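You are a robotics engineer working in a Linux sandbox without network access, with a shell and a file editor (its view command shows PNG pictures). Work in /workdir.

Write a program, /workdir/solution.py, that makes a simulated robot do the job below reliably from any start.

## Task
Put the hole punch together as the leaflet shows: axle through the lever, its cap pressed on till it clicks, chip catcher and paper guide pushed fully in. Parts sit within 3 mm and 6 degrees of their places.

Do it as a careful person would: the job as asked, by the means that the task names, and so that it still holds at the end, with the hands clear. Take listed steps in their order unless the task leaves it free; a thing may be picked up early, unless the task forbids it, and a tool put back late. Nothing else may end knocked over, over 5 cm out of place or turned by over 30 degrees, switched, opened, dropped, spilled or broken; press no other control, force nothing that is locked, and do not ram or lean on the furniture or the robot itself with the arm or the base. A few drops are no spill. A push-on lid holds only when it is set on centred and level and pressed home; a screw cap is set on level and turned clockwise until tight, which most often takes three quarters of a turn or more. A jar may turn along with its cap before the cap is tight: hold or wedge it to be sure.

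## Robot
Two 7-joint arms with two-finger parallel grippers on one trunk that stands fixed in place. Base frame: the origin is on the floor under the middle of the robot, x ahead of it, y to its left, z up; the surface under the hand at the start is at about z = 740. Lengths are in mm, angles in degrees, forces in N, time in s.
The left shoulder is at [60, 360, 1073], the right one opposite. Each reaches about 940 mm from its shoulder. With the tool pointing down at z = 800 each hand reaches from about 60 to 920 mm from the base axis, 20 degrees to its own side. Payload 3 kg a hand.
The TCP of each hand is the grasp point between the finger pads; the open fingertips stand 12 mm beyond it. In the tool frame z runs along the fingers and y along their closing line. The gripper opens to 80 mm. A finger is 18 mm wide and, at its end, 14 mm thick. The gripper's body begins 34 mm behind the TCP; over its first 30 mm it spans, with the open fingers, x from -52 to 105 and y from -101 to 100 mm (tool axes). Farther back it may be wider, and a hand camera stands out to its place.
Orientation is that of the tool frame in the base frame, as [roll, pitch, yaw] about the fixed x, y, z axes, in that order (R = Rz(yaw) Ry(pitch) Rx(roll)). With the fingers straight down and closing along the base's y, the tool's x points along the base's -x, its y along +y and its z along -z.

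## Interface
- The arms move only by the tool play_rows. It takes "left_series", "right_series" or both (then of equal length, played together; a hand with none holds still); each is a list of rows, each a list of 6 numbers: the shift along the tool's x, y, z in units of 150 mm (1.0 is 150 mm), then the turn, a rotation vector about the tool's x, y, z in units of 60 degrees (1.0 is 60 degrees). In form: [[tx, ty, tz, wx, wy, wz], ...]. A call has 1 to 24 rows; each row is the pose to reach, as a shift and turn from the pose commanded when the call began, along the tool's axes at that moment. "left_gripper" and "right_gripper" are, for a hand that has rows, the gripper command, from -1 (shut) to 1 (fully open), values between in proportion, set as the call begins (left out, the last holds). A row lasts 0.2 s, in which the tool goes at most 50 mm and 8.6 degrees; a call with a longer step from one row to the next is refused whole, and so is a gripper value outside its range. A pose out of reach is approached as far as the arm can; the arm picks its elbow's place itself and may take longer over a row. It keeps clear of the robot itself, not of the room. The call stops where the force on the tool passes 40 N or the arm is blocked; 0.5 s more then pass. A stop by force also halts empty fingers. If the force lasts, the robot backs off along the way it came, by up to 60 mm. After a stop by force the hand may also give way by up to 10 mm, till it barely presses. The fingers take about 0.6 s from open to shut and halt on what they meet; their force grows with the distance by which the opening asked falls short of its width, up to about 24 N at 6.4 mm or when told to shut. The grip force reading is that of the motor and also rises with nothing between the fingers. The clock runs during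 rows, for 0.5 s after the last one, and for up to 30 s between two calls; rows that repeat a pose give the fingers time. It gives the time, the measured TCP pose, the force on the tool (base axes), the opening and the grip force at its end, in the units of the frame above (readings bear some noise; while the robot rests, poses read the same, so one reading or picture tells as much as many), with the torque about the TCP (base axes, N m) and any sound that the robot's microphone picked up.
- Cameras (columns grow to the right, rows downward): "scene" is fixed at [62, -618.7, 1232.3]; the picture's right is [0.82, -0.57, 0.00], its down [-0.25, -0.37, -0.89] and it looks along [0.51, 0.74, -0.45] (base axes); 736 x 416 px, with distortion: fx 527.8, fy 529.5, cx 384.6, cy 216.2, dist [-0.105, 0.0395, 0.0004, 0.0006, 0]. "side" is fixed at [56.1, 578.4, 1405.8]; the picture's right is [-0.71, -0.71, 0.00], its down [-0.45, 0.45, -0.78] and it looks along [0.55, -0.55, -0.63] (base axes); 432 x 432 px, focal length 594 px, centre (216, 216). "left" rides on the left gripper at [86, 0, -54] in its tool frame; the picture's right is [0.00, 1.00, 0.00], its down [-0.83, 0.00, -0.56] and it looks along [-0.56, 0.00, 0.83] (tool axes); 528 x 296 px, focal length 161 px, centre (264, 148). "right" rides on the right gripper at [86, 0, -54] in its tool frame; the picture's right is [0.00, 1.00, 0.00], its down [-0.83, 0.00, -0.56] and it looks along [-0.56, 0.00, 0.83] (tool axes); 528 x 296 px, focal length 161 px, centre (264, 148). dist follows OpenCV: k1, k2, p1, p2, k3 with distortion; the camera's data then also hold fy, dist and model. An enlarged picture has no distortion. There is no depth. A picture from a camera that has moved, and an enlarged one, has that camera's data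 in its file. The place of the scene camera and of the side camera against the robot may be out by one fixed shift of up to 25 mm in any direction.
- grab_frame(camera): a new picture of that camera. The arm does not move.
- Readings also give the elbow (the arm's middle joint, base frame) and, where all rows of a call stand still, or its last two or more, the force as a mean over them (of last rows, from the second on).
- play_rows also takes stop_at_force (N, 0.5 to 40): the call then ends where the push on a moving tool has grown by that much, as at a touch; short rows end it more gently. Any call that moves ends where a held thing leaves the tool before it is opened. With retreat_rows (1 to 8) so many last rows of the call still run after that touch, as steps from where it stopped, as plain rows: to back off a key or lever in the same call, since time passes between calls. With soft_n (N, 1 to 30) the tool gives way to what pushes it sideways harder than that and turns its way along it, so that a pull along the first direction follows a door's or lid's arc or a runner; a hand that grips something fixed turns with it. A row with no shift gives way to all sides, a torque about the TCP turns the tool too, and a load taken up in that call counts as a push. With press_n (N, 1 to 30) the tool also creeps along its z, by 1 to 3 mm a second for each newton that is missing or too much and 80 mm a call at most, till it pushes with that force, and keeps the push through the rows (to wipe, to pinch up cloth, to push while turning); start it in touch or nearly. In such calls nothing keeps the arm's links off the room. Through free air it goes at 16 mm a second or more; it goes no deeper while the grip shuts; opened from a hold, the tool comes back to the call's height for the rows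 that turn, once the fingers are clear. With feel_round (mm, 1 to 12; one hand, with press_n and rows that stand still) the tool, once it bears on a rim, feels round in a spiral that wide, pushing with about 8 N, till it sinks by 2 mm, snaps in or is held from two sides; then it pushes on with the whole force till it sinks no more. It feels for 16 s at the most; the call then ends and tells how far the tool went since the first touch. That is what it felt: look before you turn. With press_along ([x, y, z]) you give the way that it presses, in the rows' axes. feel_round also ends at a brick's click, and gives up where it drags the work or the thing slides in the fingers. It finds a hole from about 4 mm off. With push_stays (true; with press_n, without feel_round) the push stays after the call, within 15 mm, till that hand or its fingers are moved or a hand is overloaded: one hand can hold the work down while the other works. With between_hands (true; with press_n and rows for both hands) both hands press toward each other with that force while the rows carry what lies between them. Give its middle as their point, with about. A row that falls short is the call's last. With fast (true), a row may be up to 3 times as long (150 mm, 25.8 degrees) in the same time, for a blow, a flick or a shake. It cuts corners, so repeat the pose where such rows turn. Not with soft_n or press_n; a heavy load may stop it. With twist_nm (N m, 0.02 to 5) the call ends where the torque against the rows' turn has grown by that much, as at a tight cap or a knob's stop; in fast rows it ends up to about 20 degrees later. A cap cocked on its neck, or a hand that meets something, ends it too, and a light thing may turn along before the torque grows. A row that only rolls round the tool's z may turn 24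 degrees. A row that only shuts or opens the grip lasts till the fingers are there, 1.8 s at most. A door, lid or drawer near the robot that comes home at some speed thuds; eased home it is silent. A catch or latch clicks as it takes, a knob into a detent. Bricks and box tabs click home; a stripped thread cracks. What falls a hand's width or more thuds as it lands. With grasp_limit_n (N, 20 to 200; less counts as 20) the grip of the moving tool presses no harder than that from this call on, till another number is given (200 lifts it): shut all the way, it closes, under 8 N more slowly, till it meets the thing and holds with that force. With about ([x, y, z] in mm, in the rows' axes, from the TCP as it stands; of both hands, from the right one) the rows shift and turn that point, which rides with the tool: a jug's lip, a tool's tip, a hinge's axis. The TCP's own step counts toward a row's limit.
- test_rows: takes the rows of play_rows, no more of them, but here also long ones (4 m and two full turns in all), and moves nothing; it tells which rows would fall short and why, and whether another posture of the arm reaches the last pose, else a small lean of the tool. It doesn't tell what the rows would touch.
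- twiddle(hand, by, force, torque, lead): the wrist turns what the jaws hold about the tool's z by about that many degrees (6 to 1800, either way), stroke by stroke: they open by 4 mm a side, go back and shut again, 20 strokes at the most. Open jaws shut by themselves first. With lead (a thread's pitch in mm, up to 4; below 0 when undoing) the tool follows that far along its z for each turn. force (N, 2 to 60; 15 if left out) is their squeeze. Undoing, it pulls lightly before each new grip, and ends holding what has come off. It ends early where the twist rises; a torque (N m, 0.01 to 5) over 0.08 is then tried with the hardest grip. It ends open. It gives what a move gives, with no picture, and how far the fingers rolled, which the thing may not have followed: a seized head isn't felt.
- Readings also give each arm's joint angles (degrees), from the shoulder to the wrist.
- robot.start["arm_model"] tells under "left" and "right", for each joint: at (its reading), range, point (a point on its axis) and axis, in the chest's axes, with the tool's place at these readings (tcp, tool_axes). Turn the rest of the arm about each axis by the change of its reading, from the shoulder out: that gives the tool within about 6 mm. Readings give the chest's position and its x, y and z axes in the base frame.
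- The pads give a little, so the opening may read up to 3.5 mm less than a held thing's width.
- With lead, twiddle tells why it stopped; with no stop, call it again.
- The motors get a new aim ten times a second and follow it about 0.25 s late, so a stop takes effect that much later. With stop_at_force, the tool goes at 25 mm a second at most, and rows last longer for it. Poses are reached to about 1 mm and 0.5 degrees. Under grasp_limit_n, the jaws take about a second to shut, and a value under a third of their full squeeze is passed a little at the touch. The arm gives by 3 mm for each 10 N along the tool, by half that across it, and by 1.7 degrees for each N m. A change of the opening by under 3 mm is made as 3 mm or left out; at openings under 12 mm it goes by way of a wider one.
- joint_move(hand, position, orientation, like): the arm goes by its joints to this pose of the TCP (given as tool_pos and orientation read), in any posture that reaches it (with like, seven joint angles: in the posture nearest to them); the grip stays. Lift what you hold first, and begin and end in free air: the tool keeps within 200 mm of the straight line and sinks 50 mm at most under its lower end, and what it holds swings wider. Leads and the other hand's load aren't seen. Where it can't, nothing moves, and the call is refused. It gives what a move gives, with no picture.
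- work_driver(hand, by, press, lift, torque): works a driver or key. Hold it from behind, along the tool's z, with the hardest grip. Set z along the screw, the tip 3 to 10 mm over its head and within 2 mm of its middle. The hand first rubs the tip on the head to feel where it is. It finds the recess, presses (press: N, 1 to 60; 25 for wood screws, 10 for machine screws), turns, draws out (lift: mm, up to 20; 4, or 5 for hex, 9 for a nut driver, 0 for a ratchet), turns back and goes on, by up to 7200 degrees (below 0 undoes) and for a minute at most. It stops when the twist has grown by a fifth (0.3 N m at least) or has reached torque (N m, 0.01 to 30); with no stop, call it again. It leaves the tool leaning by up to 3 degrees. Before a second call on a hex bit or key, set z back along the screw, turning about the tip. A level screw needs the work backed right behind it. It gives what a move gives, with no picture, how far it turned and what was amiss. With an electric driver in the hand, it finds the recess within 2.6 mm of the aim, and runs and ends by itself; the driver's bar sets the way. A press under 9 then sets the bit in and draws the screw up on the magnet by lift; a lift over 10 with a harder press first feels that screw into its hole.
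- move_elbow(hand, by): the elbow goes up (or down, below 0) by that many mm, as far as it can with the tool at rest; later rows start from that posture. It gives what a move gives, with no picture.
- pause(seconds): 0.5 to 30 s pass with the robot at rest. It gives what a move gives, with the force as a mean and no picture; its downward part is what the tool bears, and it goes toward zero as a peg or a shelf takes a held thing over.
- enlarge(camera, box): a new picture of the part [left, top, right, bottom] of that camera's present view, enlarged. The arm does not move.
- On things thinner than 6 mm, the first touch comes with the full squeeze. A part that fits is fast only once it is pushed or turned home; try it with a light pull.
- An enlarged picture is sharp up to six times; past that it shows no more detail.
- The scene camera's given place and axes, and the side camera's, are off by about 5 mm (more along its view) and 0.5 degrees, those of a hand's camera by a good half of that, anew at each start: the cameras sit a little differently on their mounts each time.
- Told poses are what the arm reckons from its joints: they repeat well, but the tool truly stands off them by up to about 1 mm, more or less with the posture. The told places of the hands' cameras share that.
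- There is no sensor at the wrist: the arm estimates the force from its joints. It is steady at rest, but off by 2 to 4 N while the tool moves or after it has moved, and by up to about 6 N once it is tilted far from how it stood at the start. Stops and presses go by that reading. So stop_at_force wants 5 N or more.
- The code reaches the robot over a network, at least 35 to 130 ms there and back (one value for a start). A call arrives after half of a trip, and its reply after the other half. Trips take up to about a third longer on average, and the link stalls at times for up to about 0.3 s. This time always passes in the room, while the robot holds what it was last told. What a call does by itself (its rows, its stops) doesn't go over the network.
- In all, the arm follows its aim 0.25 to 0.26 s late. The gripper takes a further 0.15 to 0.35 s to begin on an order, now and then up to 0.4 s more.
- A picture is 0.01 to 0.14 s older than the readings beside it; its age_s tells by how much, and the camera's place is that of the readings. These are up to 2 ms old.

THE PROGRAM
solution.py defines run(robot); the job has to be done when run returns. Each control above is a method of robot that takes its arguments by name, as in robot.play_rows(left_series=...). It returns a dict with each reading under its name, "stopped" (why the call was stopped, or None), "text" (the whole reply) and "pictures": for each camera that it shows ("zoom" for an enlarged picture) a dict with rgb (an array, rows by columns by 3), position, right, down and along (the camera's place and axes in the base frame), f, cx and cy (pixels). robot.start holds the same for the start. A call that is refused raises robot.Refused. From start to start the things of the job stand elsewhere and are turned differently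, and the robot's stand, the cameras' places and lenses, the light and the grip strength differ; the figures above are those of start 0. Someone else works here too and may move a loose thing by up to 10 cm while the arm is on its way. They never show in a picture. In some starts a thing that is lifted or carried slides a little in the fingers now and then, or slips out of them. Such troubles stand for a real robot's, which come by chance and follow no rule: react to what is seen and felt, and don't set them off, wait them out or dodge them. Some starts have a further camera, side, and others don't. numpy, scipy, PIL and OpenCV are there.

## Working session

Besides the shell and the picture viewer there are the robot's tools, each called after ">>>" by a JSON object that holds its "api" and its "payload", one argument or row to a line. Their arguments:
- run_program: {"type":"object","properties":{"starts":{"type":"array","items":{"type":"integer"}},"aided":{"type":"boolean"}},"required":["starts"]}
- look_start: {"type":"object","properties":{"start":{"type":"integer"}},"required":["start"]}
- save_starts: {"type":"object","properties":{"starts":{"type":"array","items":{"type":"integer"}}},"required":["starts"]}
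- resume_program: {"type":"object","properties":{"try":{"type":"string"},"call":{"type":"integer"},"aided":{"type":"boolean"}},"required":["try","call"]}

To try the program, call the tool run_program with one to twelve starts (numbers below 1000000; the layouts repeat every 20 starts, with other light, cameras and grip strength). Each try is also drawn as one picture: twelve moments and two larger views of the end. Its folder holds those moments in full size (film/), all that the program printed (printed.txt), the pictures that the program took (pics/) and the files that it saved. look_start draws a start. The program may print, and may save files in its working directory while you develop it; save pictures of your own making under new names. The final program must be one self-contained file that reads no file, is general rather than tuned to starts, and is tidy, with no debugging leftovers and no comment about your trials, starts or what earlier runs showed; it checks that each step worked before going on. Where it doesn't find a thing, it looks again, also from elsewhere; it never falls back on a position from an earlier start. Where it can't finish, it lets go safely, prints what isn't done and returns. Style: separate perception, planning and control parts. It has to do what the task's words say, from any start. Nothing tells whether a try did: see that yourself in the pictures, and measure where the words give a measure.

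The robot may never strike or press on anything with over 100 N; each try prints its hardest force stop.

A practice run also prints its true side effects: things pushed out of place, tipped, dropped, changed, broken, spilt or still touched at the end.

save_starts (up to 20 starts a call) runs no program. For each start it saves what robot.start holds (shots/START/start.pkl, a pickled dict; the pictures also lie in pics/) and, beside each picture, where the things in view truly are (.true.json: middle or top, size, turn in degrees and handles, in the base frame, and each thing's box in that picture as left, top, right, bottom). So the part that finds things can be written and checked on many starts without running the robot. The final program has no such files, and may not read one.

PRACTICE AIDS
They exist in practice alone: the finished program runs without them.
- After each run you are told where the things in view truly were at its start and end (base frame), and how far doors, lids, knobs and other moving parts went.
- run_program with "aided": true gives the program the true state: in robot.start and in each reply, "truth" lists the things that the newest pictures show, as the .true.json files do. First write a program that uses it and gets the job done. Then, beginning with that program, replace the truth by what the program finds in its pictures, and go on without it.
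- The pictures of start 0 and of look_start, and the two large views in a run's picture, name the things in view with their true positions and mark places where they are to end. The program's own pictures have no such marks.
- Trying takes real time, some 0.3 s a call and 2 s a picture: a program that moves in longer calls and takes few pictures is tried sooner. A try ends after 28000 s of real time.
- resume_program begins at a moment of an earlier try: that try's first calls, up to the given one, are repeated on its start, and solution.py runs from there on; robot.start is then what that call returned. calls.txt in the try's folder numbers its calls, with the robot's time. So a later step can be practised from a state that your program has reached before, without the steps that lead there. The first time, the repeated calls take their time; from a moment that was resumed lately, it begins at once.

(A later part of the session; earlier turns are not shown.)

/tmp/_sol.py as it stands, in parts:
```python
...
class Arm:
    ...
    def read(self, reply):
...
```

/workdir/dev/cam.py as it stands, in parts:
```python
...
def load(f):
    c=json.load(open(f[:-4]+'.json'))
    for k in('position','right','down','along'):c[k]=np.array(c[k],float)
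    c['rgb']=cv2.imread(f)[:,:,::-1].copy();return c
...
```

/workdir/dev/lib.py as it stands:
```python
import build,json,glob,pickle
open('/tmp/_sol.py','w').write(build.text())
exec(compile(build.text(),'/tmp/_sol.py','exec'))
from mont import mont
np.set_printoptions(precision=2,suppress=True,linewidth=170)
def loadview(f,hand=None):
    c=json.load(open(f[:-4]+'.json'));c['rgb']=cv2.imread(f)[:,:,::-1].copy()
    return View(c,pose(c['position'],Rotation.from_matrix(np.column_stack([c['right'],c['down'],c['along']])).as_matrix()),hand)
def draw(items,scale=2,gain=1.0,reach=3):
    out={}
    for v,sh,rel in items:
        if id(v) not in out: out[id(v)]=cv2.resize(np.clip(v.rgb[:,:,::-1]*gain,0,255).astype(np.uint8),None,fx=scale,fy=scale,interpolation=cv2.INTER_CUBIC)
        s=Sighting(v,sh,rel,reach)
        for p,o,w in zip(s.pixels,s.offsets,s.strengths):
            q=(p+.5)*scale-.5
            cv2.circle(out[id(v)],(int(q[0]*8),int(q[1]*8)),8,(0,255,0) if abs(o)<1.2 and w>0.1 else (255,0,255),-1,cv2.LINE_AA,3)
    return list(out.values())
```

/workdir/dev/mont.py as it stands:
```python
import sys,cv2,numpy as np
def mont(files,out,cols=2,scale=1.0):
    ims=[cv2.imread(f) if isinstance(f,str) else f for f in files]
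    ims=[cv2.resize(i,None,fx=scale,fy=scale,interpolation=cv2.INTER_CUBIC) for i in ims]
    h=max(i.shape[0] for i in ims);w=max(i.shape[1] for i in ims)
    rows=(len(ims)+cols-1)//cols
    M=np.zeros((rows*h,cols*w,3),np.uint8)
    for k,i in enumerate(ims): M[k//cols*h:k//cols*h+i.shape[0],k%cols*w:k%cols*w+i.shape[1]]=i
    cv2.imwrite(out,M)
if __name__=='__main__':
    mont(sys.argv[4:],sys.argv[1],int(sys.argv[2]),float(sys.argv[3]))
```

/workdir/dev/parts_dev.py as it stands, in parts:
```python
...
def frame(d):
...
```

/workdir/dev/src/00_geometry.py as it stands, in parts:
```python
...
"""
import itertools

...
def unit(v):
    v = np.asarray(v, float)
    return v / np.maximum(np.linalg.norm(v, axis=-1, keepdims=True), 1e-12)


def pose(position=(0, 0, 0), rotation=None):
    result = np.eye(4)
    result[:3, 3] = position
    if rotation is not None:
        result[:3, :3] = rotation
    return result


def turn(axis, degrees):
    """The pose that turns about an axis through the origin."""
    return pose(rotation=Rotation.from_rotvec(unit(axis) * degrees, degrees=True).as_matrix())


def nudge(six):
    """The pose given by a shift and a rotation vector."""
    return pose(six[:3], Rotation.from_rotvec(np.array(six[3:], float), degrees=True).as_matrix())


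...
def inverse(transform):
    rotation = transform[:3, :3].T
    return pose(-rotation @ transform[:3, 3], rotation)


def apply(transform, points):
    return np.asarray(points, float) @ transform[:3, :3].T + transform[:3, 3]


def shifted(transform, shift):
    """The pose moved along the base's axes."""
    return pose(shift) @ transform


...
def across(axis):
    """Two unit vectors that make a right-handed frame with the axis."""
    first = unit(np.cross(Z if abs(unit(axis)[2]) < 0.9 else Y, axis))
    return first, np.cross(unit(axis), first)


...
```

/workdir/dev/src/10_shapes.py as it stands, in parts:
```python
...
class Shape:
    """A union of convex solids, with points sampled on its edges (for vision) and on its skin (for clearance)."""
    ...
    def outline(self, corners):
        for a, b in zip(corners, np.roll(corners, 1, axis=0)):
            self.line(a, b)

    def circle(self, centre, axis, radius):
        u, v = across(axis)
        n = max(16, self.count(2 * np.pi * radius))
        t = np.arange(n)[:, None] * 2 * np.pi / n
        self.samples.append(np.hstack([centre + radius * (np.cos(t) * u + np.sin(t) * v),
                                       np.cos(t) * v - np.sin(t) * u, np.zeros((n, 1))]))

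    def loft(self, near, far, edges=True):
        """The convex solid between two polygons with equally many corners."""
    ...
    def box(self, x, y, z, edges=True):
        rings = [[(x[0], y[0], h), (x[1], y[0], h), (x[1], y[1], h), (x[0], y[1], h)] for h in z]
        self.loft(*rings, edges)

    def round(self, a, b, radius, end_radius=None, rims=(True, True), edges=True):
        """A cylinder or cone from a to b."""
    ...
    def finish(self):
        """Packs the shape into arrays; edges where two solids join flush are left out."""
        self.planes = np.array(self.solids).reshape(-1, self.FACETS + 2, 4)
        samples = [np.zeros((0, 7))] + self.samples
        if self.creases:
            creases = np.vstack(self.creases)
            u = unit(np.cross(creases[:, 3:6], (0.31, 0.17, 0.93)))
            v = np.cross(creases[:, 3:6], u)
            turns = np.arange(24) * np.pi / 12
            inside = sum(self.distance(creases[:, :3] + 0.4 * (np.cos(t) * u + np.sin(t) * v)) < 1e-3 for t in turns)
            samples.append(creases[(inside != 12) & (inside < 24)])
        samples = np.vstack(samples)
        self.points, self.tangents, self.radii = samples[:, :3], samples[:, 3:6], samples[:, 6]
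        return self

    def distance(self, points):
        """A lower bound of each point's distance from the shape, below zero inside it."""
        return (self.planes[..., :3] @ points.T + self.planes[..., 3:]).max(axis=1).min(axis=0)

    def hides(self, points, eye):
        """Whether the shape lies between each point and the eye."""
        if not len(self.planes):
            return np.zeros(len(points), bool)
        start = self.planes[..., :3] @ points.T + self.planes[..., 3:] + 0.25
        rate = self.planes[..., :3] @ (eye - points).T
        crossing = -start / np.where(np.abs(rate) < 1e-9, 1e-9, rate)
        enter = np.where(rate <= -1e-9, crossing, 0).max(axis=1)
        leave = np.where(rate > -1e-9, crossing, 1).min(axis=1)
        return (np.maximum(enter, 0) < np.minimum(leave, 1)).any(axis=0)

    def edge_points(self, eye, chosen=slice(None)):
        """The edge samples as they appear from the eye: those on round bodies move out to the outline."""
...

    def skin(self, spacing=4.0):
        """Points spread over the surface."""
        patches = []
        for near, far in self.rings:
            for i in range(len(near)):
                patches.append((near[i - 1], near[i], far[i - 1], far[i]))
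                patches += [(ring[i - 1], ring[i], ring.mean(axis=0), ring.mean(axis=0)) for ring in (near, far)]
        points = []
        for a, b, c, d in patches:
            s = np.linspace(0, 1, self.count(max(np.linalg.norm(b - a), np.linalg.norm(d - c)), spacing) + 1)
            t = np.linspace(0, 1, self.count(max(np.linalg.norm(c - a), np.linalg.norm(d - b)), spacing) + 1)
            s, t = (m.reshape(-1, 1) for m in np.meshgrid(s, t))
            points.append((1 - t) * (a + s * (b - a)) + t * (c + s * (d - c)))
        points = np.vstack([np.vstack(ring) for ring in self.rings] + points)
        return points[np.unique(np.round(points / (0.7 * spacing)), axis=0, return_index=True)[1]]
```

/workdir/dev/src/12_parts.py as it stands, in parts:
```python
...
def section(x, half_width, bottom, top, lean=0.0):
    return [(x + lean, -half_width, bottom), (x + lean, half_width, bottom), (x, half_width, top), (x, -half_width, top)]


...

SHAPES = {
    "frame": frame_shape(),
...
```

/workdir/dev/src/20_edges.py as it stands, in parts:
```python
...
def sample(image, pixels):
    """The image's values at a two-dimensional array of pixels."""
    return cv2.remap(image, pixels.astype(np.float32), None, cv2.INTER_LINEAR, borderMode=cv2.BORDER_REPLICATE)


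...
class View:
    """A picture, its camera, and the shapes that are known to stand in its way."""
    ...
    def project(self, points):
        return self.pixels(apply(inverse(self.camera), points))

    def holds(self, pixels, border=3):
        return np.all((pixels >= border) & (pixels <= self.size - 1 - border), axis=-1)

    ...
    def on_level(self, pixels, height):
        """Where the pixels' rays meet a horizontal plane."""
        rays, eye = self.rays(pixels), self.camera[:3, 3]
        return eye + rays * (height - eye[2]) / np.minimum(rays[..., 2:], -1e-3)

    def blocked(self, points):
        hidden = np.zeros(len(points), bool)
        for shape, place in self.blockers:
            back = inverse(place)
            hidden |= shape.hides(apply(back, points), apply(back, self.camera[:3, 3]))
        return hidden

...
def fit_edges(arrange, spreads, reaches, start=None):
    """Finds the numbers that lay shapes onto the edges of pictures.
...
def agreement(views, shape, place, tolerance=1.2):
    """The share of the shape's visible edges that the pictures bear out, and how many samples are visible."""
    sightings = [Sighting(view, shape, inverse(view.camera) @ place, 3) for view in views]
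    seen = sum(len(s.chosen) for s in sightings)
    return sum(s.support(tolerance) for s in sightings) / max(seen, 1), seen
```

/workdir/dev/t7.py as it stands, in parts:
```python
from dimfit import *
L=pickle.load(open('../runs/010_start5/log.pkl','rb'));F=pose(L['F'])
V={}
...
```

```bash
cd /workdir/dev; python3 - <<'E'
import pickle
L=pickle.load(open('../runs/010_start5/log.pkl','rb'))
for t in L['truth']: print(t['name'],t.get('size'))
s=open('src/10_shapes.py').read()
s=s.replace('''        self.points, self.tangents, self.radii = samples[:, :3], samples[:, 3:6], samples[:, 6]
        return self
''','''        self.points, self.tangents, self.radii = samples[:, :3], samples[:, 3:6], samples[:, 6]
        if self.rings:
            self.corners = np.vstack([np.vstack(ring) for ring in self.rings])
            self.middle = (self.corners.min(axis=0) + self.corners.max(axis=0)) / 2
            self.extent = np.linalg.norm(self.corners - self.middle, axis=1).max()
        return self
''')
s=s.replace('''    def hides(self, points, eye):''','''    def heights(self, points, inset):
        """The height of the upright solids that each point lies over by more than the inset."""
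        tops = np.array([max(near[:, 2].max(), far[:, 2].max()) for near, far in self.rings])
        walls = np.abs(self.planes[..., 2:3]) < 0.1
        over = np.where(walls, self.planes[..., :2] @ points[:, :2].T + self.planes[..., 3:], -np.inf).max(axis=1) < -inset
        return np.where(over, tops[:, None], -np.inf).max(axis=0)

    def hides(self, points, eye):''')
s=s.replace('''    def skin(self, spacing=4.0):
        """Points spread over the surface."""
        patches = []
        for near, far in self.rings:
            for i in range(len(near)):
                patches.append((near[i - 1], near[i], far[i - 1], far[i]))
                patches += [(ring[i - 1], ring[i], ring.mean(axis=0), ring.mean(axis=0)) for ring in (near, far)]
''','''    @functools.cache
    def skin(self, spacing=4.0):
        """Points spread over the surface, without the ends of round bodies."""
        patches = []
        for near, far in self.rings:
            patches += [(near[i - 1], near[i], far[i - 1], far[i]) for i in range(len(near))]
            if len(near) == 4:
                patches += [ring[[0, 1, 3, 2]] for ring in (near, far)]
''').replace("points = np.vstack([np.vstack(ring) for ring in self.rings] + points)","points = np.vstack([self.corners] + points)")
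open('src/10_shapes.py','w').write(s)
s=open('src/00_geometry.py').read()
s=s.replace("import itertools","import functools\nimport itertools")
open('src/00_geometry.py','w').write(s)
s=open('src/12_parts.py').read()
s=s.replace('''SHAPES = {''','''def board_shape():
    """The kit's board with its pegs, bushings and rests."""
    shape = Shape(6.0)
    shape.box((-130, 130), (-290, 290), (-BOARD_THICKNESS, 0))
    for x, y in BUSHINGS:
        shape.round((x, y, 0), (x, y, 20), 9, edges=False)
    for y in (28.5, 76):
        shape.round((-100, y, 0), (-100, y, 7.5), 3, edges=False)
    shape.box((34, 101), (176.5, 186.5), (0, 7.5), edges=False)
    for y in (-129, -209):
        shape.box((96, 113), (y - 7, y + 7), (0, 14.3), edges=False)
    shape.box((-33.5, -6.5), (-261.3, -247.6), (0, 5), edges=False)
    for x in (-33.5, -10.5):
        shape.box((x, x + 4), (-261.3, -247.6), (5, 8), edges=False)
    return shape.finish()


def leaflet_shape():
    """The leaning card, with its origin at the middle of its foot."""
    shape = Shape(12.0)
    shape.loft(section(0, 211, 0, 262, 0) + np.outer((0, 0, 151, 151), X), section(190, 211, 0, 262), edges=False)
    shape.outline(shape.rings[0][0] + 4 * Z)
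    return shape.finish()


BOARD_THICKNESS = 8.0
BUSHINGS = ((-100, -19.3), (-100, -66.5))

SHAPES = {
    "board": board_shape(),
    "leaflet": leaflet_shape(),''')
open('src/12_parts.py','w').write(s)
E
cat > src/22_scene.py <<'E'


# ======================================================================================================================
# Perception: what is known of the scene
# ======================================================================================================================

KIT = {"lever": 1, "catcher": 1, "guide": 1, "axle": 1, "pin": 2, "cap": 1, "spring": 2}
ROUND = ("spring", "pin", "axle", "cap")
BALANCE = {"lever": 30, "catcher": 85, "guide": 85, "axle": 93, "pin": 35, "cap": 9, "spring": 9.75}
UPRIGHT = turn(Y, -90)


class Thing:
    """A part of the kit; once it is fitted, `seat` is its pose on the frame."""

    def __init__(self, kind, place, score=0.0):
        self.kind, self.pose, self.score = kind, place, score
        self.shape = SHAPES[kind]
        self.seat = None

    @property
    def middle(self):
        return apply(self.pose, self.shape.middle)

    def overlaps(self, other):
        return any(np.mean(a.shape.distance(apply(inverse(a.pose) @ b.pose, b.shape.skin())) < 2.5) > 0.3
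                   for a, b in ((self, other), (other, self)))


def levelled(kind, place):
    """A round part's pose, spun about its axis so that its y is horizontal."""
    if kind not in ROUND:
        return place
    side, top = across(place[:3, 0])
    return pose(place[:3, 3], np.column_stack([place[:3, 0], side, top]))


class Scene:
    """The board, the frame, the parts and the things that stand about them."""

    def __init__(self):
        self.board = self.frame = self.leaflet = None
        self.clutter = np.zeros((0, 3))
        self.things = []

    @property
    def table(self):
        return self.board[2, 3] - BOARD_THICKNESS

    def move_frame(self, place):
        self.frame = place
        for thing in self.things:
            if thing.seat is not None:
                thing.pose = place @ thing.seat

    def solids(self, without=()):
        """Shapes and poses of the frame and the parts."""
        return [(SHAPES["frame"], self.frame)] + [(t.shape, t.pose) for t in self.things if t not in without]

    def ground(self, points, inset=0.0):
        """The height of the table, board or frame under each point."""
        heights = [SHAPES[kind].heights(apply(inverse(place), points), inset) + place[2, 3]
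                   for kind, place in (("board", self.board), ("frame", self.frame))]
        return np.maximum(np.max(heights, axis=0), self.table)

    def lift_off(self, kind, place):
        """How far a part at this pose would hover over what is under it."""
        points = apply(place, SHAPES[kind].skin())
        return np.min(points[:, 2] - self.ground(points, 1.5))

    def settle(self, kind, place):
        """The pose in which a part comes to rest if it is let down from this one."""
        balance = pose(BALANCE[kind] * X)
        poses = [place @ balance @ turn(Y, pitch) @ inverse(balance) for pitch in np.arange(-24, 25, 2.0)]
        points = np.array([apply(p, SHAPES[kind].skin(7.0)) for p in poses])
        hover = (points[..., 2] - self.ground(points.reshape(-1, 3), 1.5).reshape(len(poses), -1)).min(axis=1)
        return shifted(poses[hover.argmax()], -hover.max() * Z)


def fit_pose(views, shape, place, spreads, reaches):
    """Refines a shape's pose; the spreads are along and about the base's axes, at the shape's middle."""
    pivot = pose(apply(place, shape.middle))
    backs = [inverse(view.camera) @ pivot for view in views]
    rest = inverse(pivot) @ place
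    six, _ = fit_edges(lambda six: [(view, shape, back @ nudge(six) @ rest) for view, back in zip(views, backs)],
                       spreads, reaches)
    return pivot @ nudge(six) @ rest
E
cat > src/24_search.py <<'E'


# ======================================================================================================================
# Perception: finding things
# ======================================================================================================================

def tint(name, rgb):
    """Whether colours, balanced so that the table is grey, are of the named kind."""
    red, green, blue = np.moveaxis(rgb + 0.04, -1, 0)
    if name == "red":
        return (red > 1.7 * green) & (red > 1.7 * blue)
    if name == "gold":
        return (blue < 0.36 * green) & (green > 0.55 * red)
    if name == "blue":
        return (blue > 1.45 * red) & (blue > 1.15 * green)
    if name == "teal":
        return (green > 1.45 * red) & (blue < 1.15 * green)
    plain = np.abs(np.log(red / blue)) + np.abs(np.log(green ** 2 / red / blue)) < 0.42
    return plain & (green < 0.62) if name == "black" else plain


TINTS = {"lever": "red", "pin": "gold", "cap": "black", "spring": "grey", "axle": "grey", "catcher": "grey", "guide": "grey"}


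def table_colour(view):
    """The colour that the most nearly neutral part of a view has."""
    pixels = view.smooth[::6, ::6].reshape(-1, 3) + 1
    cast = np.ptp(np.log(pixels), axis=1)
    return np.median(pixels[cast <= max(0.3, np.percentile(cast, 10))], axis=0)


class TopView:
    """A view laid out flat on a horizontal plane, in cells of one size."""

    def __init__(self, view, low, high, level, cell=1.0):
        self.view, self.level, self.cell = view, level, cell
        x, y = np.meshgrid(np.arange(low[0], high[0], cell), np.arange(low[1], high[1], cell), indexing="ij")
        self.points = np.dstack([x, y, np.full(x.shape, level)])
        pixels = view.project(self.points)
        self.valid = view.holds(pixels, 6)
        self.rgb = sample(view.smooth, pixels) / table_colour(view).astype(np.float32)

    def mask(self, name):
        return (tint(name, self.rgb) & self.valid).astype(np.uint8)

    def cover(self, solids, border):
        """Takes the cells that these solids hide out of the search."""
        hidden = np.zeros(self.valid.shape, np.uint8)
        for shape, place in solids:
            for rings in shape.rings:
                flat = self.view.on_level(self.view.project(apply(place, np.vstack(rings))), self.level)
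                cells = np.clip((flat - self.points[0, 0])[:, 1::-1] / self.cell, -5000, 5000)
                cv2.fillConvexPoly(hidden, cv2.convexHull(cells.astype(np.int32)), 1)
        self.valid = self.valid & ~cv2.dilate(hidden, np.ones((2 * border + 1,) * 2)).astype(bool)

    @functools.cached_property
    def edges(self):
        """Each cell's edge as a complex number: its strength, and twice the angle of its normal."""
        slopes = np.gradient(self.rgb, axis=0) + 1j * np.gradient(self.rgb, axis=1)
        doubled = (slopes ** 2).sum(axis=2) / (self.rgb.mean(axis=2) + 0.1)
        floor = np.median(np.abs(doubled[self.valid])) if self.valid.any() else 1
        return (doubled / (np.abs(doubled) + 25 * floor + 1e-9)).astype(np.complex64)

    def peaks(self, scores, count, apart):
        """The cells with the highest scores, each well away from the better ones."""
        scores = np.where(self.valid, scores, 0).astype(np.float32)
        for _ in range(count):
            cell = np.unravel_index(scores.argmax(), scores.shape)
            if scores[cell] <= 0:
                return
            yield cell
            cv2.circle(scores, cell[::-1], apart, 0, -1)

    def match(self, shape, count):
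        """The places of its middle, and the headings, at which a level shape's outline fits best."""
        eye = shape.middle + 5000 * Z
        points = shape.edge_points(eye)
        seen = (np.abs(shape.tangents[:, 2]) < 0.5) & (points[:, 2] >= min(shape.middle[2], 8) - 0.5) & ~shape.hides(points, eye)
        spots = (points[seen] - shape.middle) @ (1, 1j, 0) / 2
        doubled = -unit(shape.tangents[seen, :2]) @ (1, 1j) * (unit(shape.tangents[seen, :2]) @ (1, 1j))
        field = self.edges * self.valid
        field = cv2.GaussianBlur(np.dstack([field.real, field.imag]), (0, 0), 1.3)[::2, ::2]
        half, headings, scores = int(shape.extent / 2) + 2, np.arange(0, 360, 4), []
        for spin in np.exp(1j * np.radians(headings)):
            kernel = np.zeros((2 * half + 1,) * 2, np.complex64)
            cells = np.round(spots * spin)
            np.add.at(kernel, (cells.real.astype(int) + half, cells.imag.astype(int) + half), doubled * spin ** 2)
            scores.append(cv2.filter2D(field[..., 0], -1, kernel.real, borderType=cv2.BORDER_CONSTANT)
                          + cv2.filter2D(field[..., 1], -1, kernel.imag, borderType=cv2.BORDER_CONSTANT))
        best = np.kron(np.max(scores, axis=0), np.ones((2, 2)))[:self.valid.shape[0], :self.valid.shape[1]]
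        return [(self.points[i, j], headings[np.argmax([s[i // 2, j // 2] for s in scores])])
                for i, j in self.peaks(best, count, 25)]

    def blobs(self, weights, size, count, least):
        """The middles and main directions of the strongest blobs."""
        weights = (weights * self.valid).astype(np.float32)
        density = cv2.GaussianBlur(weights, (0, 0), size / 4)
        for cell in self.peaks(density - least, count, int(size)):
            near = np.linalg.norm(self.points - self.points[cell], axis=2) < 0.9 * size
            points, mass = self.points[near], weights[near]
            axis = np.linalg.eigh(np.cov(points[:, :2].T, aweights=mass + 1e-9))[1][:, 1]
            yield np.average(points, axis=0, weights=mass), np.degrees(np.arctan2(axis[1], axis[0]))


def guesses(kind, top):
    """Rough places of a kind of part: (where its middle is seen, its rotations worth trying)."""
    if kind == "pin":
        return [(spot, [turn(Z, heading), turn(Z, heading + 180), UPRIGHT, inverse(UPRIGHT)])
                for spot, heading in top.blobs(top.mask("gold"), 40, 3, 0.06)]
    if kind == "cap":
        return [(spot, [turn(Z, heading) for heading in range(0, 360, 30)] + [UPRIGHT, inverse(UPRIGHT)])
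                for spot, _ in top.blobs(top.mask("black") - cv2.blur(top.mask("black") * 1.0, (45, 45)).clip(0, 1) * top.mask("black"), 22, 2, 0.3)]
    if kind == "spring":
        shade = top.rgb.mean(axis=2)
        coils = np.minimum(np.abs(cv2.GaussianBlur(shade, (0, 0), 2.0) - shade), 0.25) * top.mask("grey")
        return [(spot, [turn(Z, heading) for heading in range(0, 180, 30)] + [UPRIGHT])
                for spot, _ in top.blobs(coils, 20, 4, 0.025)]
    return [(spot, [turn(Z, heading), turn(Z, heading + 180)]) for spot, heading in top.match(SHAPES[kind], 2)]


def first_pose(scene, kind, eye, spot, rotation):
    """The resting pose of a part whose middle lies on the ray from the eye through the spot."""
    shape, height = SHAPES[kind], spot[2]
    for _ in range(2):
        middle = eye + (spot - eye) * (height - eye[2]) / (spot[2] - eye[2])
        place = pose(middle) @ rotation @ pose(-shape.middle)
        if kind == "pin" and rotation[2, 0] > 0.9:
            place = shifted(place, (scene.board[2, 3] - place[2, 3]) * Z)
        else:
            place = scene.settle(kind, place)
        height = apply(place, shape.middle)[2] if kind in ROUND else apply(place, (shape.middle[0], 0, 11))[2]
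    return place


def likeness(views, kind, place):
    """How well pictures show a part at this pose, by its edges and its colour (0 to 1)."""
    shape = SHAPES[kind]
    share, seen = agreement(views, shape, place)
    inner = apply(place, shape.skin() * (0.85 if kind == "lever" else 1, 0.7, 0.7))
    tinted = []
    for view in views:
        pixels = view.project(inner)
        pixels = pixels[view.holds(pixels) & ~view.blocked(inner)]
        if len(pixels):
            tinted.append(tint(TINTS[kind], sample(view.smooth, pixels[None])[0] / view.grey))
    colour = np.mean(np.concatenate(tinted)) if tinted else 0
    return share * min(1, colour / 0.5) * min(1, seen / (0.25 * len(shape.points)))


def identify(scene, kind, view, spot, rotations):
    """The best fit of a part round a spot of the view."""
    found = []
    for rotation in rotations:
        place = first_pose(scene, kind, view.camera[:3, 3], spot, rotation)
        scale = view.focal / np.linalg.norm(spot - view.camera[:3, 3])
        reaches = np.maximum(np.array((6, 4, 3, 2, 1.5, 1) if SHAPES[kind].extent > 20 else (3, 2.5, 2, 1.5, 1)) * scale, 2.5)
        place = fit_pose([view], SHAPES[kind], place, (6, 6, 0.7, 2, 2, 12), reaches)
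        found.append(Thing(kind, levelled(kind, place), likeness([view], kind, place)))
    return max(found, key=lambda thing: thing.score)
E
cat > t8.py <<'E'
from lib import *
import time,sys
S=pickle.load(open('survey.pkl','rb'))
NM={'return spring':'spring','punch pin':'pin','punch lever':'lever','lever axle':'axle','axle cap':'cap','chip catcher':'catcher','paper guide':'guide'}
ims=[]
for s in map(int,sys.argv[1:]):
    d=S[s];sc=Scene();sc.frame=pose(d['F']);sc.board=pose(d['F']-(30,0,0));F=d['F']
    tops=[]
    for h in('left','right'):
        v=View(d[h][0],d[h][1],h);v.grey=table_colour(v);v.blockers=sc.solids()
        c=v.camera[:3,3];t=TopView(v,(F[0]-420,c[1]-380),(F[0]+150,c[1]+380),F[2]+6);t.cover(sc.solids(),2);tops.append(t)
    for kind in KIT:
        t0=time.time();c=[]
        for t in tops:
            for spot,rots in guesses(kind,t): c.append(identify(sc,kind,t.view,spot,rots));c[-1].v=t.view
        c.sort(key=lambda t:-t.score);tr=[np.array(t['centre']) for t in d['truth'] if NM.get(t['name'])==kind]
        print(s,kind,'%.1fs'%(time.time()-t0),' | '.join('%.2f e%.0f'%(t.score,min([np.linalg.norm(t.middle-q) for q in tr]+[999])) for t in c))
        acc=[]
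        for t in c:
            if len(acc)<KIT[kind] and not any(t.overlaps(o) for o in acc): acc.append(t)
        sc.things+=acc
        for t in tops: t.cover([(a.shape,a.pose) for a in acc],2)
    for t in tops: t.view.blockers=[]
    ims+=draw([(t.view,a.shape,inverse(t.view.camera)@a.pose) for t in tops for a in sc.things],1,1.3)
mont(ims,'/tmp/m.png',2,0.95)
E
python3 t8.py 32 23
```

```text
return spring [14.0, 14.0, 20.0]
punch pin [16.0, 16.0, 48.0]
return spring [14.0, 14.0, 20.0]
punch pin [16.0, 16.0, 48.0]
punch lever [108.0, 153.0, 45.0]
lever axle [18.0, 18.0, 147.0]
chip catcher [131.0, 31.0, 26.0]
paper guide [144.0, 22.0, 28.0]
axle cap [18.0, 18.0, 18.0]
punch frame [122.0, 150.0, 94.0]
punch kit board [580.0, 260.0, 28.0]
teal t-shirt None
hole punch leaflet [420.0, 193.0, 265.0]
32 lever 1.7s 0.61 e9 | 0.57 e10 | 0.00 e354 | 0.00 e357
32 catcher 2.0s 0.79 e1 | 0.77 e3 | 0.47 e28 | 0.47 e23
32 guide 2.2s 0.84 e5 | 0.70 e31 | 0.50 e446 | 0.41 e463
32 axle 2.3s 0.60 e9 | 0.57 e2 | 0.55 e47 | 0.44 e26
32 pin 0.2s 0.45 e23 | 0.34 e22 | 0.18 e20
32 cap 0.7s 0.95 e1 | 0.61 e213 | 0.49 e702 | 0.45 e670
32 spring 0.7s 0.69 e5 | 0.68 e5 | 0.60 e494 | 0.59 e8 | 0.59 e509 | 0.55 e8 | 0.44 e494 | 0.35 e335
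23 lever 1.7s 0.88 e2 | 0.17 e69 | 0.01 e103 | 0.00 e390
23 catcher 2.1s 0.70 e13 | 0.51 e23 | 0.48 e275 | 0.06 e640
23 guide 2.2s 0.82 e14 | 0.66 e503 | 0.58 e17 | 0.47 e528
23 axle 2.2s 0.78 e99 | 0.74 e131 | 0.62 e4 | 0.47 e24
23 pin 0.2s 0.65 e1 | 0.35 e18 | 0.28 e21
23 cap 0.6s 0.90 e1 | 0.61 e559 | 0.55 e617 | 0.46 e270
23 spring 0.6s 0.90 e2 | 0.84 e2 | 0.83 e5 | 0.68 e348 | 0.60 e342 | 0.54 e293 | 0.49 e299 | 0.46 e344
```

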